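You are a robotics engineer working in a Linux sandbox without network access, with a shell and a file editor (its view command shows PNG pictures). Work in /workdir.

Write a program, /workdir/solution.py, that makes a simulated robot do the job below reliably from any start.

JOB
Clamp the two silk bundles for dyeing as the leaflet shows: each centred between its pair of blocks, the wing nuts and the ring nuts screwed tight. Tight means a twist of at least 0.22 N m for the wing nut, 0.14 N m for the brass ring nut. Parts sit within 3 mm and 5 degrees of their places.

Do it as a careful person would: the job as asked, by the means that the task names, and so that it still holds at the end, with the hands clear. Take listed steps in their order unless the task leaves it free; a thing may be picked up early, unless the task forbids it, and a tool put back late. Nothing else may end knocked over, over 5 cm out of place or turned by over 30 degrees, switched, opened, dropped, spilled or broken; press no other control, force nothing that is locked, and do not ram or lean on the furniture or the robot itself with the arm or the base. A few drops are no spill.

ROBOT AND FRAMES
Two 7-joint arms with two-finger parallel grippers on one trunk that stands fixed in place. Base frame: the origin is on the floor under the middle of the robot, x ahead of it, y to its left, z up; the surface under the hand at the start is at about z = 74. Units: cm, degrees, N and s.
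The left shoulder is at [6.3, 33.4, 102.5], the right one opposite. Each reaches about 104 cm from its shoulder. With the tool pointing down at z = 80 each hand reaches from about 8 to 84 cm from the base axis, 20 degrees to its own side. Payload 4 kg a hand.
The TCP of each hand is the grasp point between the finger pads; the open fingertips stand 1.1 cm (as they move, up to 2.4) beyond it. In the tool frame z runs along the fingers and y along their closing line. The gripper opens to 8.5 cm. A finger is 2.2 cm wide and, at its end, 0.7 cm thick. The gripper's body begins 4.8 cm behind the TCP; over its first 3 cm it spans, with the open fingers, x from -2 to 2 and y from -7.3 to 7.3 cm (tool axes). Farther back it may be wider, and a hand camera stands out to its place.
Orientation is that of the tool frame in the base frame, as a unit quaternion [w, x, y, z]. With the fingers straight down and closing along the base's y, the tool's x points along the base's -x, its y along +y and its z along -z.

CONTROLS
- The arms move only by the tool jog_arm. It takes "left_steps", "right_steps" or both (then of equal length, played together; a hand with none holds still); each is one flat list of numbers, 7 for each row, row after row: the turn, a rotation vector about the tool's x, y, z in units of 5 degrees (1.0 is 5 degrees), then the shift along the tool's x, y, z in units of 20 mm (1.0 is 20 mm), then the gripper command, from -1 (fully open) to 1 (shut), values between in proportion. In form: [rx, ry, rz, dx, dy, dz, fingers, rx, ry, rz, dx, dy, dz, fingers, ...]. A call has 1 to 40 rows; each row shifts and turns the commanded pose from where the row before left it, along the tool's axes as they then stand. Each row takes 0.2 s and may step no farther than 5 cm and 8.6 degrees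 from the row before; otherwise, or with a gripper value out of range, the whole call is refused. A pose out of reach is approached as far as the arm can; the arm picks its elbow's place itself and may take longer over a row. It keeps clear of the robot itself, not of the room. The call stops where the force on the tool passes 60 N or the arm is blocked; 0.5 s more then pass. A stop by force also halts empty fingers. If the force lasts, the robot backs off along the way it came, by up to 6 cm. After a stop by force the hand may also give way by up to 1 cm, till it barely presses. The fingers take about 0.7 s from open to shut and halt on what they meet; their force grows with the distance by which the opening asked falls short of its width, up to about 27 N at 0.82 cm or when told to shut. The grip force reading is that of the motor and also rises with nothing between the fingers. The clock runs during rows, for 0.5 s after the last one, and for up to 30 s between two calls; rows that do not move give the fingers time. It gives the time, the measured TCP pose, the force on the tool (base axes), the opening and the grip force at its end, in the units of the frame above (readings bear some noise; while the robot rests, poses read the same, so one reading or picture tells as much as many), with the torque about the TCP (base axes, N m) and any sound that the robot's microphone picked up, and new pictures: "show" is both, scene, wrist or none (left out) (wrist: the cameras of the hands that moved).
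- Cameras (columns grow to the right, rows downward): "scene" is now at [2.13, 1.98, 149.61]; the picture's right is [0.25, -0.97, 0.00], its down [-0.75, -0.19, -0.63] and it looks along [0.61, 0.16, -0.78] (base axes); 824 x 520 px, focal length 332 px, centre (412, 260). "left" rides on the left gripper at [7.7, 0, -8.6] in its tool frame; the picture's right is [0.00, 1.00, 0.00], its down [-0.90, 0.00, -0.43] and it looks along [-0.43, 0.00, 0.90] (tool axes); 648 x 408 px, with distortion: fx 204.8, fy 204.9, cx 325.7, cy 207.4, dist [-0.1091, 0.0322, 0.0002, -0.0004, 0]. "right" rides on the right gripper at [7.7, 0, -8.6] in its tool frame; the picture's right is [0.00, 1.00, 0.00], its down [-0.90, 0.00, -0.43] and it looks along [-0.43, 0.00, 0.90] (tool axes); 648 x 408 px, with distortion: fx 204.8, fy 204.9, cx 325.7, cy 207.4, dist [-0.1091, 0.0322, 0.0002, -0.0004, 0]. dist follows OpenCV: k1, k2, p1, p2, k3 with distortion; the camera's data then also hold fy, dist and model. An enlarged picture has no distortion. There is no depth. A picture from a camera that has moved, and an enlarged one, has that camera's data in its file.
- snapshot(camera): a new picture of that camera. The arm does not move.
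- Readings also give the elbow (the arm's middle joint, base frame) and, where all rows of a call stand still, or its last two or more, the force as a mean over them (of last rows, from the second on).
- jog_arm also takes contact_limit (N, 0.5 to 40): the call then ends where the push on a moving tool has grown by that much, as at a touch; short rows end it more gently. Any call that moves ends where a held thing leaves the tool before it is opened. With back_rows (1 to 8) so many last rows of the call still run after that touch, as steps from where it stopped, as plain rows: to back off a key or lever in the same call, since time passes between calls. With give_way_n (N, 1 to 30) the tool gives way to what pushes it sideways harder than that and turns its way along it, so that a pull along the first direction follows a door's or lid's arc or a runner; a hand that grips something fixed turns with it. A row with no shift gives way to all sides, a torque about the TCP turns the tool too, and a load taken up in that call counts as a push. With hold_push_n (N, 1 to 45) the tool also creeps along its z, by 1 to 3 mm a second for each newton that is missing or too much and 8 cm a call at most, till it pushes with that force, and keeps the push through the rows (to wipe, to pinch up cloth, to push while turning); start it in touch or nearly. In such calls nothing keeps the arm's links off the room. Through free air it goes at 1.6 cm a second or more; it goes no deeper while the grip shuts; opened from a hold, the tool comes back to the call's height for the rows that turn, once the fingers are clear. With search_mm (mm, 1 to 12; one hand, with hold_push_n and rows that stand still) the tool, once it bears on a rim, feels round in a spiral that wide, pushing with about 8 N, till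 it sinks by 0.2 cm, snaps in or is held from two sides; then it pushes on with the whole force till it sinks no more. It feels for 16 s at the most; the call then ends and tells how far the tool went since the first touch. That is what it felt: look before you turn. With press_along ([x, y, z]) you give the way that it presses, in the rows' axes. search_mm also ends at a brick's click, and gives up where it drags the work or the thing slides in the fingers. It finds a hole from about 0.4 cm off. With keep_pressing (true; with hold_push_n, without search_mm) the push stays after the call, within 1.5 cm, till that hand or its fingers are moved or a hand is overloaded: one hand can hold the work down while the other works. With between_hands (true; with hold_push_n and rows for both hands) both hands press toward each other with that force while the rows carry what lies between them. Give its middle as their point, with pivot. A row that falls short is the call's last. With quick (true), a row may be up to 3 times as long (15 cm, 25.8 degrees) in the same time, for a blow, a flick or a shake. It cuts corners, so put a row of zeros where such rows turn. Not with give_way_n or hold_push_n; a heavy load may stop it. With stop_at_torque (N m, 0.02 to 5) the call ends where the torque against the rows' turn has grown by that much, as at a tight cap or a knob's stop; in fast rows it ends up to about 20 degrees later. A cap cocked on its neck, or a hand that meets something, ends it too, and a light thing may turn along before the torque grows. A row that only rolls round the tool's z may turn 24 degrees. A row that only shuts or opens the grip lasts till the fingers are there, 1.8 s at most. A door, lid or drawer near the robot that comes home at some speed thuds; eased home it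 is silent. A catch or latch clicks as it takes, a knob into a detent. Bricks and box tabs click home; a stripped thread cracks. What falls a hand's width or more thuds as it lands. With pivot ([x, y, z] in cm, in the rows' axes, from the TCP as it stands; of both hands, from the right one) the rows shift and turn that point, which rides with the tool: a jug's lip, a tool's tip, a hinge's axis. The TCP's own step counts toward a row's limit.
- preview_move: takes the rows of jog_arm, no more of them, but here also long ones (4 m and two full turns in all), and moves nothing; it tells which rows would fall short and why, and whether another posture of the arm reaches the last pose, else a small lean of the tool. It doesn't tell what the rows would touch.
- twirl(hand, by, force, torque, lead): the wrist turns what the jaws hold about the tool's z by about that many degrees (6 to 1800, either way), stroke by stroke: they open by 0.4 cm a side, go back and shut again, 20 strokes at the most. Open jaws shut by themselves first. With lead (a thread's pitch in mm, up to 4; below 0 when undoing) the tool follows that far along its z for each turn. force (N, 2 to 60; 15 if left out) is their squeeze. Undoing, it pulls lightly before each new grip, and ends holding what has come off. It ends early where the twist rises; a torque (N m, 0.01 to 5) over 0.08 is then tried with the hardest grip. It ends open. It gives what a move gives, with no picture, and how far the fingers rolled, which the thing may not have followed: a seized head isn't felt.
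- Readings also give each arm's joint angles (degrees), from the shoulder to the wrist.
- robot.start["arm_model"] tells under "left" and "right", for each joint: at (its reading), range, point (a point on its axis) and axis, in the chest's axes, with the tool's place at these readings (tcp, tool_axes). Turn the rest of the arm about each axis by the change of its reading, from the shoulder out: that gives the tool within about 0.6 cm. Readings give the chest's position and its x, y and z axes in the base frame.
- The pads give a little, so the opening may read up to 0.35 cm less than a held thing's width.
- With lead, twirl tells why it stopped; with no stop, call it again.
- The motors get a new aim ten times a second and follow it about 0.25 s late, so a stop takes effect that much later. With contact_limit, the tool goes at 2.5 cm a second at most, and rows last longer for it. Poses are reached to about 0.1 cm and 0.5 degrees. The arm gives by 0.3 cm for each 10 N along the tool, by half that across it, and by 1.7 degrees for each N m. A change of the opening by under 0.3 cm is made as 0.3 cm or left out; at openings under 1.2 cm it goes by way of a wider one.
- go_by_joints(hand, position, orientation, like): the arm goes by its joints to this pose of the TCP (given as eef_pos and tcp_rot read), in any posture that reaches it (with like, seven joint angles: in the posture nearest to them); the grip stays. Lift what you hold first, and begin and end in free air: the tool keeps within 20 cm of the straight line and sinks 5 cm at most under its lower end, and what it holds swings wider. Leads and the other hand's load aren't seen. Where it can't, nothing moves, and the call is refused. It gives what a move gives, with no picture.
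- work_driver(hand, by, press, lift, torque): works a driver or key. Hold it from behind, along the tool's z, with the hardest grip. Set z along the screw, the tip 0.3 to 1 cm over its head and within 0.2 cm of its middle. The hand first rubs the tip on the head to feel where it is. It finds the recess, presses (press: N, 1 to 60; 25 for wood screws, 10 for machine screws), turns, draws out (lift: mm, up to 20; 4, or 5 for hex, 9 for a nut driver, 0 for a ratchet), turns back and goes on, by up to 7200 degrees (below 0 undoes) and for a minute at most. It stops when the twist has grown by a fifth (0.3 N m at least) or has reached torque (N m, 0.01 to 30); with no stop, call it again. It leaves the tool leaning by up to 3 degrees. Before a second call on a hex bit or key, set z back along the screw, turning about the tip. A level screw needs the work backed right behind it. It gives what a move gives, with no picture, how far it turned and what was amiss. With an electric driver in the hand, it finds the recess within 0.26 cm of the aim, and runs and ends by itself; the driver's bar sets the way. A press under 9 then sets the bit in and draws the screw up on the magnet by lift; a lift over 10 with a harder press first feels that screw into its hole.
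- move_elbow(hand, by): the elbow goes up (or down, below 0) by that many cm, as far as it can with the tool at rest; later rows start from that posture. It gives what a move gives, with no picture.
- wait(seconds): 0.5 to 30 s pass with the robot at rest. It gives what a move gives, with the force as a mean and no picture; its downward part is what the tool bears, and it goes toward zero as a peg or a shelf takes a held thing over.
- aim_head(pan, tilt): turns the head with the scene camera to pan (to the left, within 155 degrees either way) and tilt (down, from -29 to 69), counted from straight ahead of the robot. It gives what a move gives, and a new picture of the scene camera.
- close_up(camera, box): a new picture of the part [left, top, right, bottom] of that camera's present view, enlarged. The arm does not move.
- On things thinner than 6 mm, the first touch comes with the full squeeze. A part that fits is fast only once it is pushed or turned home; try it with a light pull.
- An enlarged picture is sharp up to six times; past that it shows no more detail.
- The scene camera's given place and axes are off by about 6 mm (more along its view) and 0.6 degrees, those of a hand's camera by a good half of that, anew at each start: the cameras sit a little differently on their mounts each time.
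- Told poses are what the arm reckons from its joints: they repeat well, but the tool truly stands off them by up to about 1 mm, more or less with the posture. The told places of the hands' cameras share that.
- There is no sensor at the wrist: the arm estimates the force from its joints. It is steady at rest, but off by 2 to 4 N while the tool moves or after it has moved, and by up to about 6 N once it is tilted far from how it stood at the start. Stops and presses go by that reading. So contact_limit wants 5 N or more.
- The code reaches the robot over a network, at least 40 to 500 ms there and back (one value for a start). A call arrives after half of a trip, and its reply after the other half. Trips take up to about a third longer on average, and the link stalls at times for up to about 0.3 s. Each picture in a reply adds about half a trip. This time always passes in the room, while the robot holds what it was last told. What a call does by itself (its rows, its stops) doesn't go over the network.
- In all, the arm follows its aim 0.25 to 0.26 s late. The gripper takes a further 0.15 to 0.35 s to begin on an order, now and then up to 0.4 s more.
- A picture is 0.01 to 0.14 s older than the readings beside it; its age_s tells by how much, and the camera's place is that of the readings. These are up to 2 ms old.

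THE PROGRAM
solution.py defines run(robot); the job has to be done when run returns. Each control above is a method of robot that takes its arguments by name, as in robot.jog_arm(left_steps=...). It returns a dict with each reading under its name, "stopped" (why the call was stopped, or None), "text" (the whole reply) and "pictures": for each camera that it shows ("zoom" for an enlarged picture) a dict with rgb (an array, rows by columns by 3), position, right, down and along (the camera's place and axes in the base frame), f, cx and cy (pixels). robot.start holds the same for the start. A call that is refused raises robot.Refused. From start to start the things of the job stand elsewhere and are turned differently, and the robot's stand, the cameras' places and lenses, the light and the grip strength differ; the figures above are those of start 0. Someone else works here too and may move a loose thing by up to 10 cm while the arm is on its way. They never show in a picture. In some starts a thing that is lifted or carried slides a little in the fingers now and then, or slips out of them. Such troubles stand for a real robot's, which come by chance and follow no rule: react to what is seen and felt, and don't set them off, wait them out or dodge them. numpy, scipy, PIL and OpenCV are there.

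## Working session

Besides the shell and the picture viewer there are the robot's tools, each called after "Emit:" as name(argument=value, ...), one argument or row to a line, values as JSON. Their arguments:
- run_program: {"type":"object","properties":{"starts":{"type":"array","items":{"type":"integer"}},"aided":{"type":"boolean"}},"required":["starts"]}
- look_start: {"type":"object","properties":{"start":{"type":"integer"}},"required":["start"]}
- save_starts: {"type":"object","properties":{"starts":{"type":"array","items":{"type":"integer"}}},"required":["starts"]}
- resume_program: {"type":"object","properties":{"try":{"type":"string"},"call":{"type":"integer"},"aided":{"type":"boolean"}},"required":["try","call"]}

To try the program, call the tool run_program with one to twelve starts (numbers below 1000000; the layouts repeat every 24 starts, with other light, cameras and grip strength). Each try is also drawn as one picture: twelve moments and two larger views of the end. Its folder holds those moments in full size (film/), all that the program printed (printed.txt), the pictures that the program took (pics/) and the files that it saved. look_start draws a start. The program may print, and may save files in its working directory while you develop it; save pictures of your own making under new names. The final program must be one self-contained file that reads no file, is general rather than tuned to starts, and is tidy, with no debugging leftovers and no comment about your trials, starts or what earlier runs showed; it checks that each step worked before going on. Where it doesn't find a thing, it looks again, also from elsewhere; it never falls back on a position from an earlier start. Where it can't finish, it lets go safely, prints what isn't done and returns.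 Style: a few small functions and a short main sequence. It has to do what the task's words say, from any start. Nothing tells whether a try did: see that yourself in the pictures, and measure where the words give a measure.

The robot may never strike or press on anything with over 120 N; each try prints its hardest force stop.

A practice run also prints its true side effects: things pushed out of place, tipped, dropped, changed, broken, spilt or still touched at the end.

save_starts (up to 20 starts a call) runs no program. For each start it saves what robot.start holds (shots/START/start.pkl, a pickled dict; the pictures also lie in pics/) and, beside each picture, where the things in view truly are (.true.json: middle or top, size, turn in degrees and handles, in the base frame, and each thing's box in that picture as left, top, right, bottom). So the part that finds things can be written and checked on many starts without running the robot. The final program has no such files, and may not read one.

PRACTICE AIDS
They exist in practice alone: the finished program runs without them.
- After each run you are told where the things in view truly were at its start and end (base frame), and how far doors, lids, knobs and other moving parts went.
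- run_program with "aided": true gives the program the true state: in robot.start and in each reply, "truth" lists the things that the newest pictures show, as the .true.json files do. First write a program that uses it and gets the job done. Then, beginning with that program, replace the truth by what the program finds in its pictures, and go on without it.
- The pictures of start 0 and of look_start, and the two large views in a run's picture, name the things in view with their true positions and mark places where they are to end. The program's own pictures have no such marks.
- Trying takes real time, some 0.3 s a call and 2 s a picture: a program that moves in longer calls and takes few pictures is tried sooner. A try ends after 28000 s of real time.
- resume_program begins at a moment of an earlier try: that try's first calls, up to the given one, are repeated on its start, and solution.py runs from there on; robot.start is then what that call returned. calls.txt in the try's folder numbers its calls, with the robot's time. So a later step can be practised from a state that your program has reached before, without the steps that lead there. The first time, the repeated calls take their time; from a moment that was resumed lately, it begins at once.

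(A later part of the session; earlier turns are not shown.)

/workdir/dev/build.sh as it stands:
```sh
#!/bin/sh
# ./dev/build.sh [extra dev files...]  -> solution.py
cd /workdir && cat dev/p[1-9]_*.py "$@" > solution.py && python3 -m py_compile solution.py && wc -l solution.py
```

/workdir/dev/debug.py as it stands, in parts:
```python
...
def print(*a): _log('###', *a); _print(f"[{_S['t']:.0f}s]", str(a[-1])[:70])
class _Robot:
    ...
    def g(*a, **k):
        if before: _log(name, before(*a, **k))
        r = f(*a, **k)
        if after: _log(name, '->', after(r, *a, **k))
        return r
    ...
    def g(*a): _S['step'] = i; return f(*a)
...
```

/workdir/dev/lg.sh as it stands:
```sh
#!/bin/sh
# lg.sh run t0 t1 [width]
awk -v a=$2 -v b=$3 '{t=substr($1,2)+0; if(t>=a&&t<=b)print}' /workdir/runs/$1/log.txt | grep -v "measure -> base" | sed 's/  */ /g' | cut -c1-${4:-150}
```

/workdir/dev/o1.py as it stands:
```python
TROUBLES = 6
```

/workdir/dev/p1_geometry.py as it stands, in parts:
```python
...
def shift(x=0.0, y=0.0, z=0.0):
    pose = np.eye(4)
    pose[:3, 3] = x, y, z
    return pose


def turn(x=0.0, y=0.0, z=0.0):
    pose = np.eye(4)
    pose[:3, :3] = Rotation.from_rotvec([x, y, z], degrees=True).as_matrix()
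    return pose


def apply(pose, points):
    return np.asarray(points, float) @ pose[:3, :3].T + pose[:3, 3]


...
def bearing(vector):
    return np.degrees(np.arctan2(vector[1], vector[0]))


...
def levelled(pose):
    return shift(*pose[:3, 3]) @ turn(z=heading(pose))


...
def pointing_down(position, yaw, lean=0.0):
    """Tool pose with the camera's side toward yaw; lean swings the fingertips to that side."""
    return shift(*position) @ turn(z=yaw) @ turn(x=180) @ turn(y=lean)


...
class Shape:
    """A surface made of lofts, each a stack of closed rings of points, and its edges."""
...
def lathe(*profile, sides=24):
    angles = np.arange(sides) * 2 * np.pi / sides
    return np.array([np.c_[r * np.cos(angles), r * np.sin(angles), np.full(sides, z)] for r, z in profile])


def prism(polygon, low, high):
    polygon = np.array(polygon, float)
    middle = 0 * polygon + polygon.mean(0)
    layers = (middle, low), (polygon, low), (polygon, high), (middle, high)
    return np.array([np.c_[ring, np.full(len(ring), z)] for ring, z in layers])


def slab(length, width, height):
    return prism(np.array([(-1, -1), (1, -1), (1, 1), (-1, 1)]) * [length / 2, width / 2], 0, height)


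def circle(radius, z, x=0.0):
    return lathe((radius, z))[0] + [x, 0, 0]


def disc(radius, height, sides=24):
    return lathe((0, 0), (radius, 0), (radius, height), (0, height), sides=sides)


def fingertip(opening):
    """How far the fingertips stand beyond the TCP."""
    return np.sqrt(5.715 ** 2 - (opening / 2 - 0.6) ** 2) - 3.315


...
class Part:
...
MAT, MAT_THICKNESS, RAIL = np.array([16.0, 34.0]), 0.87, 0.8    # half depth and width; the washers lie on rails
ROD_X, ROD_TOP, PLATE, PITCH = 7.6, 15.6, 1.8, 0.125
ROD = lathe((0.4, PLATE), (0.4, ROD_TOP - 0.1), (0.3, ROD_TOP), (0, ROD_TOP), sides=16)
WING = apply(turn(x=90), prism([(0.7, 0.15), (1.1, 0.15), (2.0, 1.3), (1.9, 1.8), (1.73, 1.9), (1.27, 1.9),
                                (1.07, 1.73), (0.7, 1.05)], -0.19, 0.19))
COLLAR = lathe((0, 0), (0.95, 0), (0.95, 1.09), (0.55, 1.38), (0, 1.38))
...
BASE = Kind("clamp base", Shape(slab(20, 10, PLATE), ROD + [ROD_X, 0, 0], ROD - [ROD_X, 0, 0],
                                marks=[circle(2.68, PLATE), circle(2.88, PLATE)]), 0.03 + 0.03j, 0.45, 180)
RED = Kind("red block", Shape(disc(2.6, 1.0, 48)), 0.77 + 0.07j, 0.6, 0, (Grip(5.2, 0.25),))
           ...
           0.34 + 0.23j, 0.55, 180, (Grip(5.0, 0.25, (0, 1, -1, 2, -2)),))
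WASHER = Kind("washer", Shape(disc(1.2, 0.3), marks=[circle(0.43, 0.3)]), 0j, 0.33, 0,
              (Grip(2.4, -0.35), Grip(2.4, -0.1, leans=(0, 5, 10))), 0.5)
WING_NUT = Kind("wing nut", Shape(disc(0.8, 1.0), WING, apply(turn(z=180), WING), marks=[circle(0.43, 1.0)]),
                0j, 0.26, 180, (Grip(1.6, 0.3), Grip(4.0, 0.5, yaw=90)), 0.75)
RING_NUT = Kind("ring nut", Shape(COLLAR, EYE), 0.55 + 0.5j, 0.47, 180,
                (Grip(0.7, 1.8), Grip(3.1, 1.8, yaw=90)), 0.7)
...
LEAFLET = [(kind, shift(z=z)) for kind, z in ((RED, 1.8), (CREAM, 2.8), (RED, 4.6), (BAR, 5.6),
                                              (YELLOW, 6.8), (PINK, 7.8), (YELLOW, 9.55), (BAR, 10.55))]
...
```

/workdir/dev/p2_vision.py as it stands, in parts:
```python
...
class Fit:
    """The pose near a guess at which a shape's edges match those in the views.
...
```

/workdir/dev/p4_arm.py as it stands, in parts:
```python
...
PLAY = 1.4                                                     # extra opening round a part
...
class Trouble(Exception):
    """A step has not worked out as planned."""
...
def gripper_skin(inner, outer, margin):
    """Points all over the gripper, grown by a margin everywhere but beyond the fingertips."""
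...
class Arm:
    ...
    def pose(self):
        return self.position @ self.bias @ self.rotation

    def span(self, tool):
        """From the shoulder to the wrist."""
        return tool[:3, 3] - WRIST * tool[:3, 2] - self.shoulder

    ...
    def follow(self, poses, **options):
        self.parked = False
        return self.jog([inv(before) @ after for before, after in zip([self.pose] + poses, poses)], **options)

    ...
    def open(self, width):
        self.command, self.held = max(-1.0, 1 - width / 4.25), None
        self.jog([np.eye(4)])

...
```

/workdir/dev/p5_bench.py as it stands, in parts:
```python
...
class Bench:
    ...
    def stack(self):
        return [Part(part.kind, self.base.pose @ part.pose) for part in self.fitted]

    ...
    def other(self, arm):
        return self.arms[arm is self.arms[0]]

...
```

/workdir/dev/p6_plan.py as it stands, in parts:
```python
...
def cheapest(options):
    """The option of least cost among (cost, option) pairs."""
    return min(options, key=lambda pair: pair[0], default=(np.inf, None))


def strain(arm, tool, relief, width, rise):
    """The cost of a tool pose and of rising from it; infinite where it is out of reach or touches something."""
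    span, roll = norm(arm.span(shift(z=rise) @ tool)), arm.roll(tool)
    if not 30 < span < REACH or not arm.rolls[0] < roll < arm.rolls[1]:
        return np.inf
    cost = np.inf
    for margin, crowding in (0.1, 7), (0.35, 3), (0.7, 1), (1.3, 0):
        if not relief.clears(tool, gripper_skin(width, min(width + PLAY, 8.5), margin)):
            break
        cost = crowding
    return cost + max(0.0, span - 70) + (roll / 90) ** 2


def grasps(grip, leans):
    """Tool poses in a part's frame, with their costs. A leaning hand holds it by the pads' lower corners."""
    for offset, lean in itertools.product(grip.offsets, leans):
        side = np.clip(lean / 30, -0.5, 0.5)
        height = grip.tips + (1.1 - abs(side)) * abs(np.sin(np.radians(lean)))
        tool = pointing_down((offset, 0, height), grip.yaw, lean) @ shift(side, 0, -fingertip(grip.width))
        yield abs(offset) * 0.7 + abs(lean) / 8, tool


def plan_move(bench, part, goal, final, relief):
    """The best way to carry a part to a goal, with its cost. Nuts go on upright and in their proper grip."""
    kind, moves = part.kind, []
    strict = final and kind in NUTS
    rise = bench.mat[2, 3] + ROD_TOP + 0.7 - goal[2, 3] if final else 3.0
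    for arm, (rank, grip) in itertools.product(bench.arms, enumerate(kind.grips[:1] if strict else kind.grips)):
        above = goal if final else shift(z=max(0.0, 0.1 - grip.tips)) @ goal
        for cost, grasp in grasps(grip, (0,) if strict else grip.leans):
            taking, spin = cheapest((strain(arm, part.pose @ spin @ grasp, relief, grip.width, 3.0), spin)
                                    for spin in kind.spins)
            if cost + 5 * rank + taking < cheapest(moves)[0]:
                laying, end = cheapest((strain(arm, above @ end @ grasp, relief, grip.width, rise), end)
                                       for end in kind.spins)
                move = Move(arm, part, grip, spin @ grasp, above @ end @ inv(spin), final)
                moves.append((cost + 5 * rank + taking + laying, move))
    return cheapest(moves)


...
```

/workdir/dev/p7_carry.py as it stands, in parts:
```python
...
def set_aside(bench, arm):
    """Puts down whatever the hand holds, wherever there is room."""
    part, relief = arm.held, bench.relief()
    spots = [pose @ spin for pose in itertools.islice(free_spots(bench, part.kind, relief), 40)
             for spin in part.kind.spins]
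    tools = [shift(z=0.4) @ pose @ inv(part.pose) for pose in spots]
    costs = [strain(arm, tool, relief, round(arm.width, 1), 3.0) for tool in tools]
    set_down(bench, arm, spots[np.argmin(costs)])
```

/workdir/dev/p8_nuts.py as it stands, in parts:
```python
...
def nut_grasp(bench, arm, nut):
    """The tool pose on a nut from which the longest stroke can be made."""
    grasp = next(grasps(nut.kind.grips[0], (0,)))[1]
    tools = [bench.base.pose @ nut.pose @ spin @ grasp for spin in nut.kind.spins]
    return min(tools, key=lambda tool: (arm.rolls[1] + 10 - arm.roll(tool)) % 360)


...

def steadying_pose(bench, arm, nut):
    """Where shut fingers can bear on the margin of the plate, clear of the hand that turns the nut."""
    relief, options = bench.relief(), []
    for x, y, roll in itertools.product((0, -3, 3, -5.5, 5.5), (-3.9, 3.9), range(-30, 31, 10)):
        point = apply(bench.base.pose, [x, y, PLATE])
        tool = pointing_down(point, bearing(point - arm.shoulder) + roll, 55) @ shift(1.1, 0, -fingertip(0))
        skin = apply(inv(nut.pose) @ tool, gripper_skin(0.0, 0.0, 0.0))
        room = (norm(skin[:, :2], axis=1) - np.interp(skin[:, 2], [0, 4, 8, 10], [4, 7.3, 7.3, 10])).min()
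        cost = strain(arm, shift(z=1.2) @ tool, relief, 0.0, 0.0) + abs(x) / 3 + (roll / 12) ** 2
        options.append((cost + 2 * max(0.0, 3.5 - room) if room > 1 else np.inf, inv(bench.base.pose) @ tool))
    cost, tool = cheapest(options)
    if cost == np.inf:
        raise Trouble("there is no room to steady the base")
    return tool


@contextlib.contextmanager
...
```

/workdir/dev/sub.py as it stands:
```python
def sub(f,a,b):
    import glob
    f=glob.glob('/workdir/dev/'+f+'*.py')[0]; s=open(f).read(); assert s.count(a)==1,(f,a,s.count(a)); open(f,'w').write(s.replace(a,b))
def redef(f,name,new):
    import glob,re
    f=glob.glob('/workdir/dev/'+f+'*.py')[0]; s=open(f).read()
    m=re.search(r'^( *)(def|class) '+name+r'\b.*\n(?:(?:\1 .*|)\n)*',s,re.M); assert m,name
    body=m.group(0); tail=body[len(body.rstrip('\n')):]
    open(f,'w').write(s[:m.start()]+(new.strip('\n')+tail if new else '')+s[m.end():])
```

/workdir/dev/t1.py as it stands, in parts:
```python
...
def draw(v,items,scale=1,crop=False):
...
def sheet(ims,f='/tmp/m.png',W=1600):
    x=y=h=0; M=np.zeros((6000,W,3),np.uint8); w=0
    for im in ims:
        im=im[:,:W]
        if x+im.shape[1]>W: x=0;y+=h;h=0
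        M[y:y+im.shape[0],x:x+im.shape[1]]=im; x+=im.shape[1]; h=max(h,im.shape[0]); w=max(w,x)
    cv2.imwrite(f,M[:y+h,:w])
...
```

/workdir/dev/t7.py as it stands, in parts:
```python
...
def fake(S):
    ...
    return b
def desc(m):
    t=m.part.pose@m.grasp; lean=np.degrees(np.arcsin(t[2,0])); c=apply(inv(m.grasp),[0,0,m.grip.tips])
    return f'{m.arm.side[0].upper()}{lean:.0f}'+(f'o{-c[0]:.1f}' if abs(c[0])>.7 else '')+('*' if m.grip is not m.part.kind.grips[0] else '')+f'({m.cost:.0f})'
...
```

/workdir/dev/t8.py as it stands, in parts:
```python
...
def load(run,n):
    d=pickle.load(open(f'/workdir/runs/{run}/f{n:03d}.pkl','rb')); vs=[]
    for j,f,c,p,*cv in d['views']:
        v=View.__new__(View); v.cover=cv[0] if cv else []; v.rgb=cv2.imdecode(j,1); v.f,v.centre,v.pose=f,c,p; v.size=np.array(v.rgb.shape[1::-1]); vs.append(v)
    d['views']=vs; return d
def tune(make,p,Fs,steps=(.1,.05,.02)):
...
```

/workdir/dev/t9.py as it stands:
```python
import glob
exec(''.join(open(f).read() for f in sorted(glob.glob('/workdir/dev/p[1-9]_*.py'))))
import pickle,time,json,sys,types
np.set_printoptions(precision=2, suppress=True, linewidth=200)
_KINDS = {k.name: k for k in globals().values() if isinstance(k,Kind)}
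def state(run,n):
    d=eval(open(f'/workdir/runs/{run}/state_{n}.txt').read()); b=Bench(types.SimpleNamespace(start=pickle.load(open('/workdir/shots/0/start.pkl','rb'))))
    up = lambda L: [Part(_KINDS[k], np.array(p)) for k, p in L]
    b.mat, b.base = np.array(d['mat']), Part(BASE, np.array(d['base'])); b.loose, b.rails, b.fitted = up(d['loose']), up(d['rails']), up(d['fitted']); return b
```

```bash
cd /workdir/runs; for r in 016_start100 016_start113 016_start31; do echo $r; grep -B1 "measure -> in base -\?0\.[0-9]* -\?0\." $r/log.txt | grep -v '^--' | paste - - | sed 's/  */ /g' | awk '{print $1,$3,$4,$5,$(NF-6),$(NF-5),$(NF-4),$NF}'; done; ../dev/lg.sh 016_start113 40 80 200 | grep -v fit;  ../dev/lg.sh 016_start113 470 510 200
```

```text
016_start100
[94s fit15 red s=0.63 -0.04 0.11 1.54 -60.0
[113s fit17 red s=0.68 0.01 0.04 1.90 -60.0
[163s fit28 bundle s=0.44 -0.00 -0.04 2.92 -0.3
[210s fit39 red s=0.55 0.02 0.01 4.59 -15.0
[257s fit46 bar s=0.69 0.01 0.01 5.63 0.3
[306s fit57 yellow s=0.77 0.05 0.08 6.66 -0.5
[356s fit68 bundle s=0.65 0.21 -0.08 7.83 -179.9
[372s fit70 bundle s=0.66 0.04 0.05 7.81 -180.0
[414s fit81 yellow s=0.79 -0.03 -0.03 9.70 -0.2
[461s fit88 bar s=0.61 -0.05 -0.00 10.61 -0.5
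016_start113
[141s fit19 red s=0.84 -0.00 -0.03 1.66 -105.0
[193s fit30 bundle s=0.45 0.00 -0.06 2.75 -0.2
[249s fit41 red s=0.61 0.05 0.00 4.43 -150.0
[301s fit48 bar s=0.64 0.01 -0.02 5.68 -0.3
[354s fit59 yellow s=0.76 -0.02 0.04 6.58 -90.2
[406s fit70 bundle s=0.64 0.08 0.02 7.84 -0.2
[454s fit81 yellow s=0.79 -0.09 0.07 9.62 -89.8
[549s fit89 bar s=0.58 0.00 0.02 10.66 -0.0
016_start31
[86s fit15 red s=0.80 -0.01 0.00 1.55 -105.0
[124s fit26 bundle s=0.45 0.04 -0.01 2.95 -0.1
[166s fit37 red s=0.62 0.05 0.05 4.49 -120.0
[209s fit44 bar s=0.68 0.05 -0.03 5.64 179.7
[274s fit56 yellow s=0.75 -0.04 0.05 6.62 -89.8
[318s fit68 bundle s=0.66 0.10 0.03 7.81 179.8
[391s fit80 yellow s=0.79 -0.03 0.05 9.46 -90.2
[437s fit87 bar s=0.64 -0.04 0.04 10.66 179.9
[59s c21] measure -> in base -10.05 -9.53 1.18 r 1.4 -0.1 -129.2
[74s c33] take -> True w 2.2
[471s c269] fit82 bar s=0.68 at [77.55 24.18 75.02] y90.1 t0.3 d 0.27 0.09 0.24 r 0.3 0.0 -0.7
[471s c269] measure -> in base 10.55 -26.18 0.19 r -0.2 -0.3 -39.1
[482s c277] jog l [77.51, 24.11, 81.24] F [-0.2, 1.2, -0.5] Mz 0.03 w 0.64 j [3, 74, -12, 19, 7, 86, 83] stopped in row 5 (left hand): the held thing left the tool; the commanded pose is now the measu
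[484s c278] ### Trouble: the clamp bar has slipped out of the fingers
[495s c285] search -> [('washer', 53.3, -10.9, 75.6, 0), ('clamp ', 77.3, 24.1, 74.8, 90), ('ring n', 61.0, -25.8, 74.8, 91), ('washer', 77.3, 5.5, 75.6, 0), ('ring n', 55.5, -25.9, 74.8, 90), ('wing 
[495s c285] plan STATE n=7
[495s c285] take clamp bar left at [77.32 24.14 74.82] grasp [ 0.01 -0. 2.41] lean 5 roll -85>-21 real 480
```

View /workdir/runs/016_start113/film.png

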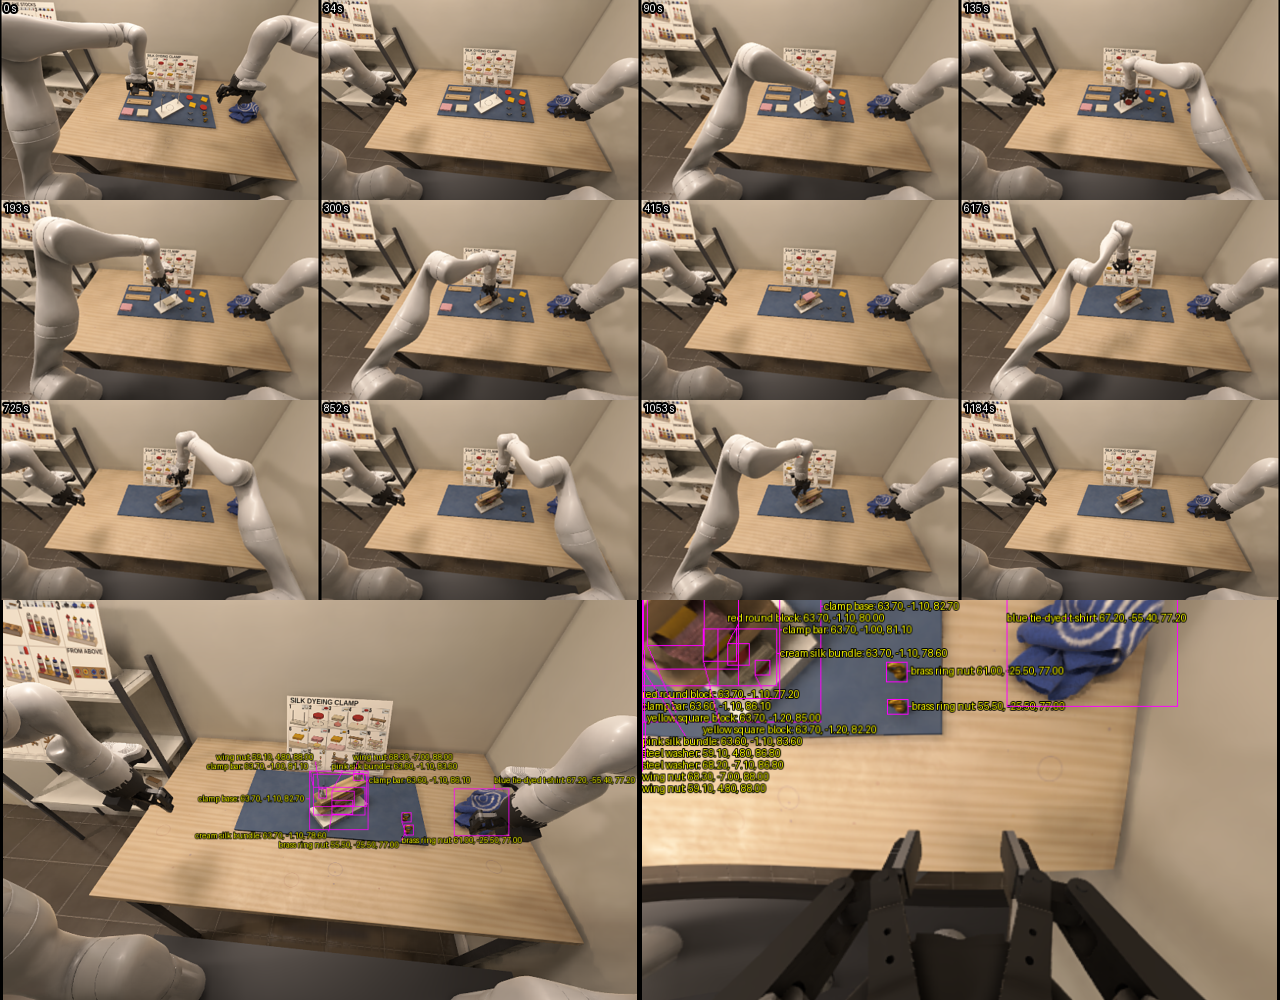

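```bash
cd /workdir/runs; for r in 016_start100 016_start113 016_start31; do echo $r; grep -v "measure\|plan\| base " $r/log.txt | awk '/take (wing|washer|red|yell|clamp)/{a=$0; sub(/.*take /,"",a); sub(/ at .* lean/," lean",a); sub(/roll.*/,"",a); getline; print a, $0; if(a~/^w/){getline; print "     ",$0; if(/True/){getline; print "     ",$0}}}' | sed 's/  */ /g; s/\[[0-9]*s c[0-9]*\]//; s/ r -\?[0-9].*//' ; done
```

```text
016_start100
red block right lean 10  fit5 red s=0.77 at [ 77.59 -11.08 74.91] y-0.0 t0.7 d 0.06 -0.29 0.18
red block right lean 10  fit29 red s=0.76 at [ 69.77 -19.33 74.92] y0.0 t1.0 d 0.02 -0.18 0.20
clamp bar left lean 0  fit40 bar s=0.68 at [67.92 29.18 74.93] y90.1 t0.3 d -0.13 -0.22 0.28
yellow block right lean 14  fit47 yellow s=0.73 at [ 77.56 -21.04 74.92] y-0.1 t0.3 d -0.00 -0.19 0.20
yellow block right lean 14  fit71 yellow s=0.71 at [ 68.06 -11. 74.91] y-0.1 t0.3 d 0.02 -0.19 0.18
clamp bar left lean 0  fit82 bar s=0.67 at [77.44 29.17 74.91] y90.0 t0.2 d -0.10 -0.20 0.24
washer left lean 10  fit89 washer s=0.54 at [77.51 10.71 75.82] y0.0 t0.5 d -0.01 -0.08 0.29
  take -> True w 2.39
  fit90 washer s=0.49 at [63. -0.83 93.18] y0.2 t0.5 d 0.00 0.00 -0.02
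washer left lean 18  fit96 washer s=0.53 at [77.46 2.75 75.82] y0.0 t1.2 d -0.08 -0.01 0.29
  take -> True w 2.39
  fit97 washer s=0.50 at [64.37 15.79 93.2 ] y-89.3 t0.1 d 0.01 0.02 -0.02
wing nut right lean 0  fit103 wing s=0.49 at [ 62.22 -11.95 75.07] y137.6 t0.8 d 0.08 -0.22 0.34
  take -> True w 1.6
  fit104 wing s=0.34 at [64.45 -2.4 92.86] y-90.1 t0.2 d 0.07 -0.01 0.01
wing nut left lean 0  fit126 wing s=0.02 at [53.77 -8.75 75.55] y87.1 t1.8 d -1.74 1.58 0.82
  ### Trouble: the wing nut is not where it was
wing nut right lean 32  fit127 wing s=0.59 at [63.14 -8.02 75.14] y87.6 t2.8 d 0.03 -0.29 0.42
  ### Trouble: the fingers have not closed on the wing nut
wing nut right lean 32  fit128 wing s=0.57 at [63.4 -7.76 75.15] y86.8 t1.4 d 0.27 0.27 0.00
  take -> True w 1.6
  fit129 wing s=0.55 at [54.17 -8.28 79.17] y0.7 t0.2 d -0.02 0.00 0.03
wing nut left lean 0  fit132 wing s=0.44 at [54.24 -7.95 75.01] y-0.8 t1.3 d 0.06 0.29 0.28
  take -> True w 1.6
  fit133 wing s=0.33 at [64.79 14.95 92.7 ] y-83.6 t0.3 d 0.03 0.00 -0.07
016_start113
washer left lean 18  fit5 washer s=0.52 at [77.62 -2.32 75.94] y0.0 t1.4 d 0.29 0.25 0.31
  take -> True w 2.2
  fit6 washer s=0.49 at [ 54. -10.55 79.76] y-29.8 t0.2 d -0.10 0.01 0.10
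red block right lean 0  fit9 red s=0.72 at [ 67.99 -26.05 74.94] y0.0 t0.3 d 0.06 0.25 0.10
red block right lean 10  fit31 red s=0.77 at [ 77.43 -16.04 74.94] y-0.0 t0.7 d 0.07 0.12 0.11
clamp bar left lean 5  fit42 bar s=0.67 at [68.04 24.17 74.98] y90.1 t0.3 d 0.22 0.05 0.18
yellow block right lean 0  fit49 yellow s=0.76 at [ 69.45 -17.82 74.93] y73.2 t0.1 d 0.04 0.18 0.09
yellow block right lean 5  fit71 yellow s=0.78 at [ 76.43 -27.74 74.95] y66.3 t0.2 d 0.05 0.23 0.11
clamp bar left lean 5  fit82 bar s=0.68 at [77.55 24.18 75.02] y90.1 t0.3 d 0.27 0.09 0.24
clamp bar left lean 5  fit83 bar s=0.68 at [77.61 24.22 75. ] y89.3 t0.4 d 0.29 0.08 0.18
washer right lean 5  fit90 washer s=0.62 at [ 53.93 -10.82 75.14] y-0.0 t0.2 d 0.60 0.06 -0.49
  take -> False w 3.77
washer right lean 0  fit91 washer s=0.63 at [ 53.94 -10.79 75.12] y-0.0 t0.3 d 0.00 0.02 -0.02
  take -> True w 2.35
  fit92 washer s=0.42 at [67.59 -6.72 93.09] y-5.6 t0.2 d 0.10 -0.00 -0.18
washer left lean 14  fit98 washer s=0.52 at [77.59 5.7 75.91] y0.0 t1.1 d 0.28 0.22 0.28
  take -> True w 2.41
  fit99 washer s=0.46 at [57.77 5.82 93.47] y-20.4 t0.7 d 0.02 0.00 0.03
wing nut right lean 0  fit105 wing s=0.53 at [ 60.92 -15.48 75.1 ] y90.0 t1.7 d 0.01 0.24 0.27
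  take -> True w 1.59
  fit106 wing s=0.41 at [68.1 -5.09 92.83] y-50.4 t0.5 d 0.02 0.00 -0.05
wing nut right lean 32  fit128 wing s=0.57 at [ 59.87 -10.4 75.15] y100.9 t1.9 d 0.02 0.06 0.32
  ### Trouble: the fingers have not closed on the wing nut
wing nut right lean 32  fit129 wing s=0.57 at [ 59.83 -10.09 75.19] y100.7 t2.2 d -0.04 0.30 0.05
  ### Trouble: the fingers have not closed on the wing nut
wing nut right lean 24  fit130 wing s=0.48 at [59.86 -9.72 75.21] y101.6 t0.8 d 0.03 0.37 0.02
  take -> True w 4.03
  fit131 wing s=0.51 at [54.11 -7.6 79.19] y135.4 t0.1 d -0.01 0.00 -0.06
wing nut left lean 0  fit134 wing s=0.49 at [54.4 -7.51 75.14] y134.8 t1.1 d 0.32 0.10 0.31
  take -> True w 1.59
  fit135 wing s=0.39 at [58.37 6.27 92.83] y125.8 t0.5 d -0.03 0.01 -0.01
016_start31
red block left lean 10  fit5 red s=0.77 at [68.47 -9.77 74.95] y0.0 t0.7 d -0.37 0.17 0.15
red block left lean 14  fit27 red s=0.76 at [77.53 -0.97 74.95] y0.0 t1.1 d -0.33 -0.03 0.14
clamp bar left lean 0  fit38 bar s=0.60 at [67.49 42.75 75.01] y83.2 t0.4 d 0.50 -0.16 0.18
yellow block right lean 32  fit45 yellow s=0.83 at [ 77.31 -11.12 74.93] y0.1 t0.5 d -0.72 -0.09 0.13
yellow block left lean 32  fit46 yellow s=0.85 at [ 77.53 -10.98 74.99] y0.1 t1.1 d 0.23 0.14 0.06
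yellow block right lean 32  fit69 yellow s=0.21 at [68.32 0.58 74.88] y-0.4 t0.3 d 0.01 1.65 0.07
yellow block right lean 18  fit70 yellow s=0.74 at [76.27 -4.39 74.93] y-1.1 t0.4 d -0.55 -0.13 0.12
clamp bar left lean 0  fit81 bar s=0.68 at [77.59 39.06 75.05] y90.1 t0.4 d 0.43 -0.25 0.18
washer left lean 5  fit88 washer s=0.58 at [77.67 20.51 75.96] y-0.0 t0.2 d 0.13 -0.21 0.35
  take -> True w 2.41
  fit89 washer s=0.48 at [65.58 6.82 93.19] y-75.7 t0.3 d 0.04 0.01 0.04
washer left lean 10  fit95 washer s=0.58 at [77.63 12.54 75.95] y0.0 t0.6 d -0.04 -0.13 0.34
  take -> True w 2.41
  fit96 washer s=0.49 at [66.05 21.99 93.18] y-90.3 t0.5 d 0.04 0.01 -0.02
wing nut left lean 0  fit102 wing s=0.50 at [56.44 1. 75.04] y39.1 t0.9 d -0.16 0.22 0.23
  take -> True w 1.6
  fit103 wing s=0.41 at [66. 6.73 93.02] y89.5 t0.2 d 0.07 0.01 0.05
wing nut left lean 18  fit125 wing s=0.53 at [61.09 -0.62 75.05] y91.0 t0.8 d -0.16 0.06 0.25
  take -> True w 1.6
  fit126 wing s=0.48 at [54.44 -1.65 79.27] y135.0 t0.2 d 0.04 0.00 -0.01
wing nut left lean 0  fit129 wing s=0.53 at [54.46 -1.68 75.09] y136.2 t0.5 d -0.01 0.01 0.29
  take -> True w 1.6
  fit130 wing s=0.33 at [66.04 21.86 92.85] y88.1 t0.5 d -0.02 -0.00 -0.01
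```

```bash
cd /workdir; python3 - <<'EOF'
import pickle
r=pickle.load(open('runs/005_start2/ring0.pkl','rb'))
for t in r['truth'][4:]:
    if t['name'][:2] in('st','wi','br','bl'): print(t)
EOF
cat > /tmp/a.py <<'EOF'
exec(open('/workdir/dev/t8.py').read().split("\nif __name__=='__main__':")[0])
ims=[]
for run,n in ('016_start113',90),('016_start113',92),('016_start100',89),('016_start100',90),('016_start100',103),('016_start100',104),('016_start100',127),('016_start100',113):
    d=load(run,n); sh=WASHER.shape if d['name']=='washer' else WING_NUT.shape
    ims.append(draw(d['views'][0],[(sh,d['pose'],d['cover'])],2.2,True))
sheet(ims,W=1900)
EOF
python3 /tmp/a.py
```

```text
{'name': 'steel washer', 'centre': [72.5, 0.5, 75.8], 'size': [2.4, 2.4, 0.3], 'yaw': 90.0, 'tilt': 0, 'foot_top_z': [75.7, 76.0]}
{'name': 'steel washer', 'centre': [72.5, -7.5, 75.8], 'size': [2.4, 2.4, 0.3], 'yaw': 90.0, 'tilt': 0, 'foot_top_z': [75.7, 76.0]}
{'name': 'wing nut', 'centre': [55.2, -19.7, 75.8], 'size': [4.0, 1.6, 1.9], 'yaw': 42.0, 'tilt': 0, 'foot_top_z': [74.9, 76.8]}
{'name': 'brass ring nut', 'centre': [56.0, -30.5, 77.0], 'size': [3.3, 1.9, 4.2], 'yaw': 90.0, 'tilt': 0, 'foot_top_z': [74.9, 79.1]}
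{'name': 'wing nut', 'centre': [50.5, -20.5, 75.8], 'size': [4.0, 1.6, 1.9], 'yaw': 90.0, 'tilt': 0, 'foot_top_z': [74.9, 76.8]}
{'name': 'brass ring nut', 'centre': [50.5, -30.5, 77.0], 'size': [3.3, 1.9, 4.2], 'yaw': 90.0, 'tilt': 0, 'foot_top_z': [74.9, 79.1]}
{'name': 'blue work board', 'centre': [62.0, -3.5, 74.8], 'size': [68.0, 32.0, 1.7], 'yaw': -90.0, 'tilt': 0, 'foot_top_z': [74.0, 75.7]}
```

View /tmp/m.png

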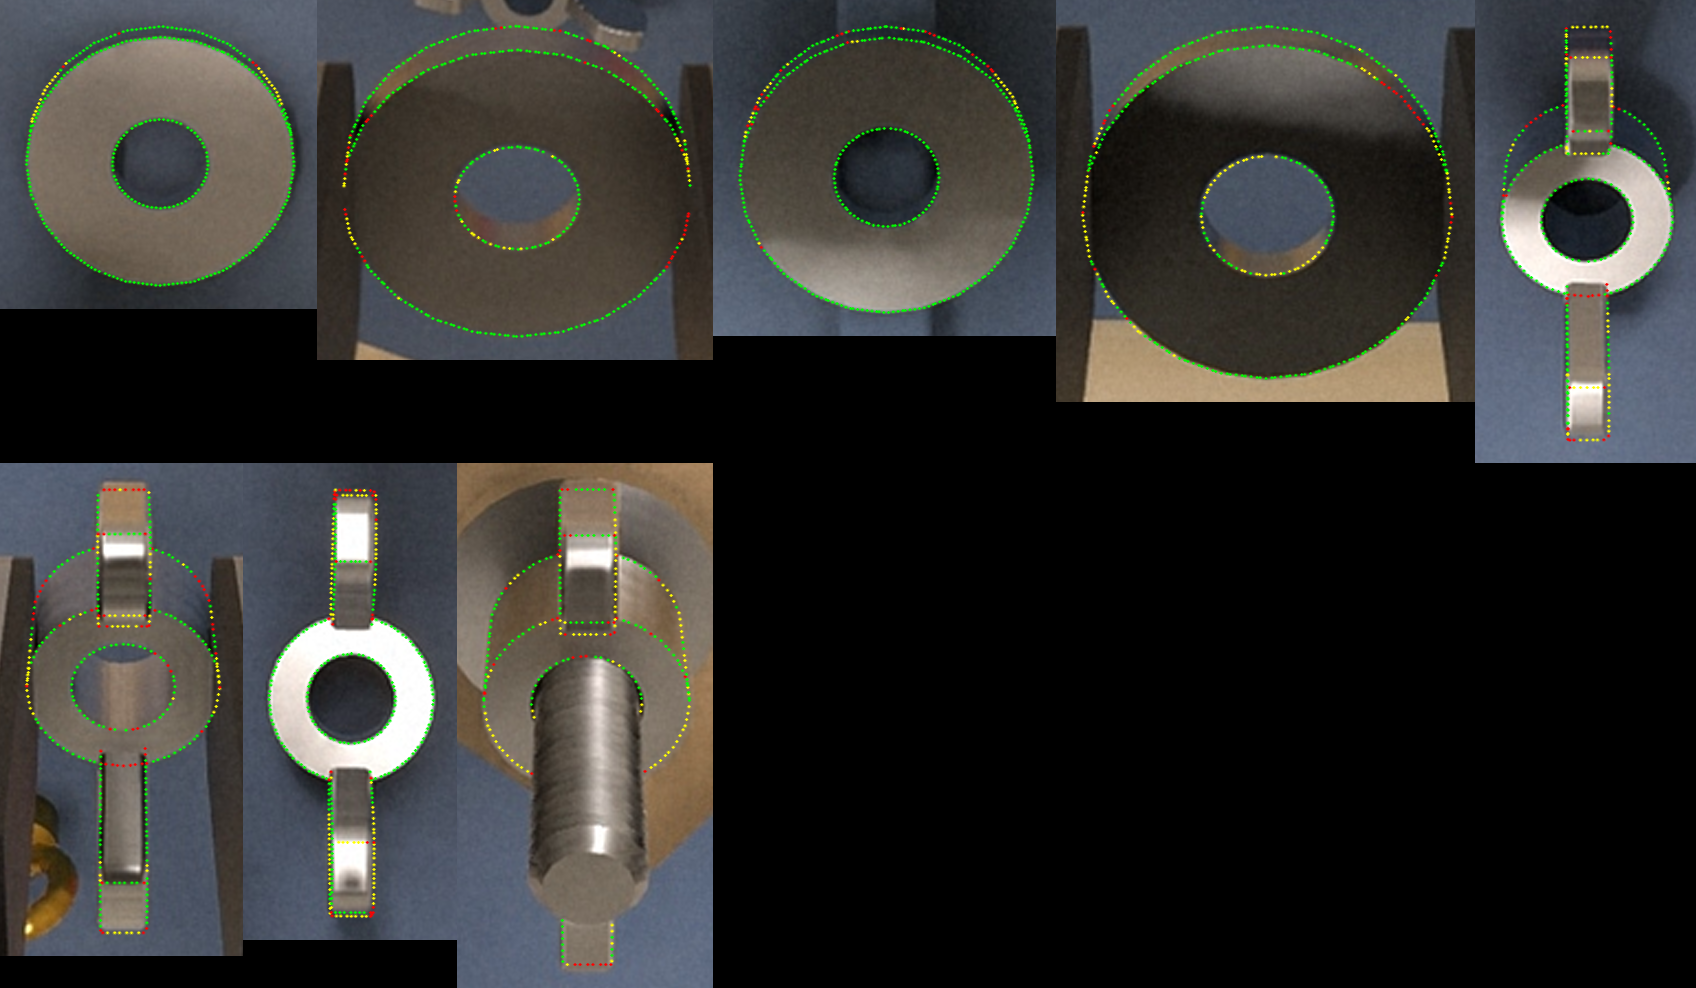

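```bash
cd /workdir; cat > /tmp/a.py <<'EOF'
exec(open('/workdir/dev/t8.py').read().split("\nif __name__=='__main__':")[0])
import re
def mk(L,W,H,X,T,r,r1,c0,c1):
    R=lathe((r,H),(r,T-.1),(r1,T),(0,T),sides=16)
    return Shape(slab(L,W,H),R+[X,0,0],R-[X,0,0],marks=[circle(c0,H),circle(c1,H)])
p=dict(L=20,W=10,H=1.8,X=7.6,T=15.6,r=.4,r1=.3,c0=2.68,c1=2.88)
Fs=[]
for run in '016_start100','016_start113','016_start31','016_start46':
    ns=[int(m) for m in re.findall(r'fit(\d+) base',open(f'/workdir/runs/{run}/log.txt').read())]
    for n in ns[1:4]+ns[6::9]:
        d=load(run,n); g=d['pose'].copy(); z=g[2,3]; g[2,3]=74.87
        F=Fit(d['views'],mk(**p),g,[.2,.2,0,.5,.5,1],cover=d['cover']); F.z=z; Fs.append(F)
print(len(Fs),np.mean([F.z for F in Fs]),np.std([F.z for F in Fs]))
p=tune(mk,p,Fs,(.04,.015))
zs=[Fit(F.views,mk(**p),F.pose,[.4,.4,.2,.6,.6,1],cover=F.cover).pose[2,3] for F in Fs]; print(np.mean(zs),np.std(zs))
EOF
cat > /tmp/b.py <<'EOF'
exec(open('/workdir/dev/t8.py').read().split("\nif __name__=='__main__':")[0])
def mk(r,h,ri,t,x0,x1,z1,x2,z2,x3,z3,x4,z4,x5,x6,z6,z7):
    W=apply(turn(x=90),prism([(x0,z1),(x1,z1),(x2,z2),(x3,z3),(x4,z4),(x5,z4),(x6,z6),(x0,z7)],-t,t))
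    return Shape(disc(r,h),W,apply(turn(z=180),W),marks=[circle(ri,h)])
p=dict(r=.8,h=1.,ri=.43,t=.19,x0=.7,x1=1.1,z1=.15,x2=2.,z2=1.3,x3=1.9,z3=1.8,x4=1.73,z4=1.9,x5=1.27,x6=1.07,z6=1.73,z7=1.05)
Fs=[]
for run,ns,hs in ('016_start100',[103,127,132],[(103,104),(132,133)]),('016_start113',[105,128,130,134],[(105,106),(130,131),(134,135)]),('016_start31',[102,125,129],[(102,103),(125,126),(129,130)]):
    for n in ns:
        d=load(run,n); g=levelled(d['pose']); g[2,3]=74.9
        Fs.append(Fit(d['views'],mk(**p),g,[.3,.3,0,0,0,1],cover=d['cover']))
    for a,n in hs:
        d=load(run,n); g=shift(z=74.9-load(run,a)['pose'][2,3])@d['guess']
        Fs.append(Fit(d['views'],mk(**p),g,[.3,.3,0,0,0,1],cover=d['cover']))
p=tune(mk,p,Fs,(.05,.02,.01))
print(np.array([(Fit(F.views,mk(**p),F.pose,[.4,.4,.4,0,0,2],cover=F.cover).pose-F.pose)[2,3] for F in Fs]))
Fs=[]
mk=lambda r,h,ri:Shape(disc(r,h),marks=[circle(ri,h)])
for run,ns in ('016_start100',[89,96]),('016_start113',[98,91]),('016_start31',[88,95]):
    for n in ns:
        d=load(run,n); g=levelled(d['pose']); dz=74.9+.83*(n!=91)-g[2,3]
        Fs.append(Fit(d['views'],WASHER.shape,shift(z=dz)@g,[.3,.3,0,0,0,0],cover=d['cover']))
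        d=load(run,n+1); Fs.append(Fit(d['views'],WASHER.shape,shift(z=dz)@d['guess'],[.3,.3,0,0,0,0],cover=d['cover']))
p=tune(mk,dict(r=1.2,h=.3,ri=.43),Fs,(.02,.01,.005))
print(np.array([(Fit(F.views,mk(**p),F.pose,[.4,.4,.4,0,0,0],cover=F.cover).pose-F.pose)[2,3] for F in Fs]))
EOF
export OMP_NUM_THREADS=1 OPENBLAS_NUM_THREADS=1; python3 /tmp/a.py > /tmp/a.out & python3 /tmp/b.py; wait; cat /tmp/a.out
```

```text
0.4071309432696475
{'r': 0.81, 'h': 1.03, 'ri': 0.43, 't': 0.19, 'x0': 0.61, 'x1': 1.02, 'z1': 0.11, 'x2': 2.01, 'z2': 1.18, 'x3': 1.94, 'z3': 1.8, 'x4': 1.84, 'z4': 1.82, 'x5': 1.27, 'x6': 1.08, 'z6': 1.73, 'z7': 1.05} 0.4709742160983104
[-0.006  0.063 -0.062  0.014 -0.076  0.027  0.106  0.072  0.024 -0.017  0.072  0.05  -0.002 -0.031  0.002  0.026  0.03   0.048]
0.42546037083162164
{'r': 1.215, 'h': 0.3, 'ri': 0.445} 0.5088078441315435
[-0.095 -0.067 -0.073 -0.082  0.001  0.06   0.036 -0.097  0.033  0.121  0.03   0.045]
32 74.85407436764126 0.07036310840214142
0.5477833808680133
{'L': 20.01, 'W': 10, 'H': 1.805, 'X': 7.545, 'T': 15.68, 'r': 0.375, 'r1': 0.3, 'c0': 2.65, 'c1': 2.865} 0.5862042199368025
74.86352975518074 0.05486671622427127
```

```bash
cd /workdir; python3 - <<'EOF'
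exec(open('dev/sub.py').read())
sub('p1','7.6, 15.6, 1.8, 0.125','7.55, 15.65, 1.8, 0.125')
sub('p1','lathe((0.4, PLATE), (0.4, ROD_TOP - 0.1)','lathe((0.38, PLATE), (0.38, ROD_TOP - 0.1)')
sub('p1','''[(0.7, 0.15), (1.1, 0.15), (2.0, 1.3), (1.9, 1.8), (1.73, 1.9), (1.27, 1.9),
                                (1.07, 1.73), (0.7, 1.05)]''','''[(0.61, 0.11), (1.02, 0.11), (2.01, 1.18), (1.94, 1.8), (1.27, 1.83),
                                (1.08, 1.73), (0.61, 1.05)]''')
sub('p1','circle(2.68, PLATE), circle(2.88, PLATE)','circle(2.65, PLATE), circle(2.86, PLATE)')
sub('p1','Shape(disc(1.2, 0.3), marks=[circle(0.43, 0.3)])','Shape(disc(1.215, 0.3), marks=[circle(0.445, 0.3)])')
sub('p1','Shape(disc(0.8, 1.0), WING, apply(turn(z=180), WING), marks=[circle(0.43, 1.0)])','Shape(disc(0.81, 1.03), WING, apply(turn(z=180), WING), marks=[circle(0.43, 1.03)])')
sub('p6','def strain(arm, tool, relief, width, rise):','def strain(arm, tool, relief, width, rise=3.0, play=PLAY):')
sub('p6','min(width + PLAY, 8.5)','min(width + play, 8.5)')
sub('p6','grip.width, 3.0)','grip.width)')
sub('p7','round(arm.width, 1), 3.0)','round(arm.width, 1))')
redef('p8','steadying_pose','''
def steadying_pose(bench, arm, nut):
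    """Where shut fingers can bear on the margin of the plate, clear of the hand that turns the nut."""
    relief, options = bench.relief(), []
    for x, y, roll in itertools.product((-6, 6), (-4.25, 4.25), range(-40, 41, 10)):
        point = apply(bench.base.pose, [x, y, PLATE])
        tool = pointing_down(point, bearing(point - arm.shoulder) + roll, 55) @ shift(1.1, 0, -fingertip(0))
        skin = apply(inv(nut.pose) @ tool, gripper_skin(0.0, 0.0, 0.0))
        room = (norm(skin[:, :2], axis=1) - np.interp(skin[:, 2], [0, 4, 8, 10], [4, 7.3, 7.3, 10])).min()
        cost = strain(arm, shift(z=0.4) @ tool, relief, 0.0, 0.0, 0.0) + (roll / 15) ** 2
        options.append((cost + 2 * max(0.0, 5 - room) if room > 1 else np.inf, inv(bench.base.pose) @ tool))
    cost, tool = cheapest(options)
    if cost == np.inf:
        raise Trouble("there is no room to steady the base")
    return tool
''')
redef('p8','screw','''
def screw(arm, nut, angle, **options):
    """Turns the hand clockwise about the nut in its fingers, sinking with the thread."""
    axis = shift(*apply(arm.pose, (inv(arm.pose) @ nut)[:3, 3] * [1, 0, 1]))
    start = inv(axis) @ arm.pose
    return arm.follow([axis @ shift(z=-PITCH * a / 360) @ turn(z=-a) @ start
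                       for a in np.linspace(0, angle, int(angle / 8) + 3)[1:]], **options)
''')
EOF
cat > /tmp/a.py <<'EOF'
exec(open('/workdir/dev/t9.py').read())
exec('KINDS='+open('/workdir/dev/t7.py').read().split('\nKINDS=')[1].split('def desc')[0])
for S in range(24):
    b=fake(S); b.fitted=[Part(k,p) for k,p in LEAFLET[:12]]; b.loose=[p for p in b.loose if p.kind is RING_NUT]; o=[]
    for i in 10,11:
        nut=b.stack[i]; arm=min(b.arms,key=lambda a:norm(a.span(nut_grasp(b,a,b.fitted[i])))); a=b.other(arm)
        try:
            t=steadying_pose(b,a,nut); T=b.base.pose@t; o+=[a.side,t[:2,3],round(a.roll(T)),round(norm(a.span(T))),round(strain(a,shift(z=.4)@T,b.relief(),0.,0.,0.),1)]
        except Trouble: o+=['FAIL']
    print(S,b.base.pose[:2,3],*o)
EOF
python3 /tmp/a.py | awk '!s[$2$3$4]++'; ls runs/016_start31 | grep state | tr '\n' ' '; grep -n "STATE" runs/016_start31/log.txt | tail -7
```

```text
0 [59.5 16.5] right [ 6.87 -5.22] 0 39 7.0 right [-5.58 -5.49] -45 53 3.2
1 [59.5  1.5] right [ 6.24 -5.54] -36 34 3.2 left [-6.18 -5.55] 37 32 3.2
2 [59.5 -3.5] right [ 6.14 -5.55] -37 31 3.2 left [-6.28 -5.53] 36 35 3.2
3 [64.5  1.5] right [ 6.41 -5.49] -18 36 3.0 left [-6.35 -5.51] 18 34 3.0
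4 [64.5  6.5] right [ 6.28 -5.53] -33 40 3.1 left [-6.25 -5.53] 18 32 3.0
5 [64.5 -3.5] right [ 6.31 -5.52] -18 34 3.0 left [-6.22 -5.54] 34 39 3.1
7 [65.9 12.9] right [5.68 5.52] -44 55 3.2 right [-6.79  5.29] 0 42 7.0
8 [64.5 16.5] right [ 6.83 -5.27] 0 43 7.0 right [-5.64 -5.51] -44 56 3.2
13 [59.5 11.5] right [ 6.41 -5.49] -34 39 3.1 right [-5.64 -5.51] -46 50 3.3
17 [64.  -0.5] left [7.02 5.07] 35 36 7.1 right [-5.66  5.51] 0 37 3.0
19 [59.5  6.5] right [ 6.33 -5.52] -35 36 3.1 left [-6.07 -5.56] 38 30 3.2
state_109.txt state_138.txt state_144.txt state_17.txt state_180.txt state_184.txt state_214.txt state_227.txt state_256.txt state_286.txt state_314.txt state_337.txt state_435.txt state_451.txt state_46.txt state_548.txt state_562.txt state_579.txt state_595.txt state_608.txt state_75.txt 250:[685s c435] plan STATE n=11
258:[715s c451] plan STATE n=11
314:[894s c548] tighten STATE n=12
323:[907s c562] tighten STATE n=12
332:[924s c579] tighten STATE n=12
341:[939s c595] tighten STATE n=12
350:[952s c608] tighten STATE n=12
```

```bash
cd /workdir; python3 - <<'EOF'
exec(open('dev/sub.py').read())
redef('p8','steadying_pose','''
def steadying_pose(bench, arm, nut):
    """Where shut fingers can bear on the margin of the plate, clear of the hand that turns the nut."""
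    relief, options = bench.relief(), []
    for x, y, roll, lean in itertools.product((-6, 6), (-4.1, 4.1), range(-40, 41, 10), (40, 48, 56)):
        point = apply(bench.base.pose, [x, y, PLATE])
        tool = pointing_down(point, bearing(point - arm.shoulder) + roll, lean) @ shift(1.1, 0, -fingertip(0))
        skin = apply(inv(nut.pose) @ tool, gripper_skin(0.0, 0.0, 0.0))
        room = (norm(skin[:, :2], axis=1) - np.interp(skin[:, 2], [0, 4, 8, 10], [4, 7.3, 7.3, 10])).min()
        cost = strain(arm, tool @ shift(z=-1.2), relief, 0.0, 0.0, 0.0) / 2 + (roll / 20) ** 2
        cost += 2 * max(0.0, 5 - room) + max(0.0, 40 - norm(arm.span(tool))) / 3
        options.append((cost if room > 1 else np.inf, inv(bench.base.pose) @ tool))
    cost, tool = cheapest(options)
    if cost == np.inf:
        raise Trouble("there is no room to steady the base")
    return tool
''')
EOF
sed -i 's/o+=\[a.side,/o+=[a.side,round(180-tilt(T)),/' /tmp/a.py; python3 /tmp/a.py | awk '!s[$2$3$4]++'
cat > dev/res.sh <<'EOF'
#!/bin/sh
# res.sh run call [extra files]
cd /workdir; r=$1; c=$2; shift; shift; echo "_RESUME = $(cat runs/$r/state_$c.txt)" > dev/o2.py; dev/build.sh dev/debug.py dev/o1.py dev/o2.py "$@"
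EOF
chmod +x dev/res.sh; echo "TROUBLES = 3" > dev/o1.py; dev/res.sh 016_start31 548
```

```text
0 [59.5 16.5] right 56 [ 6.71 -5.25] -17 40 7.0 right 56 [-5.57 -5.38] -45 53 7.2
1 [59.5  1.5] right 48 [ 6.36 -5.06] -17 34 inf left 48 [-6.31 -5.07] 17 32 inf
2 [59.5 -3.5] right 48 [ 6.28 -5.08] -18 31 inf left 48 [-6.39 -5.05] 17 35 inf
3 [64.5  1.5] right 48 [ 6.32 -5.07] -16 38 inf left 48 [-6.28 -5.09] 17 37 inf
4 [64.5  6.5] right 48 [ 6.38 -5.05] -16 40 inf left 48 [-6.37 -5.06] 0 34 inf
5 [64.5 -3.5] right 48 [ 6.24 -5.09] -17 36 inf left 48 [-6.35 -5.06] 16 39 inf
7 [65.9 12.9] right 56 [5.67 5.41] -44 55 7.2 right 56 [-6.61  5.3 ] -16 43 inf
8 [64.5 16.5] right 56 [ 6.65 -5.28] -16 44 7.0 right 56 [-5.63 -5.4 ] -44 56 7.2
13 [59.5 11.5] right 48 [ 6.32 -5.07] -32 41 inf right 56 [-5.63 -5.4 ] -46 50 7.3
17 [64.  -0.5] left 56 [7.18 4.75] 18 34 inf right 56 [-5.88  5.44] 17 38 7.0
19 [59.5  6.5] right 48 [ 6.26 -5.09] -33 38 inf left 48 [-6.05 -5.12] 35 32 inf
1387 solution.py
```

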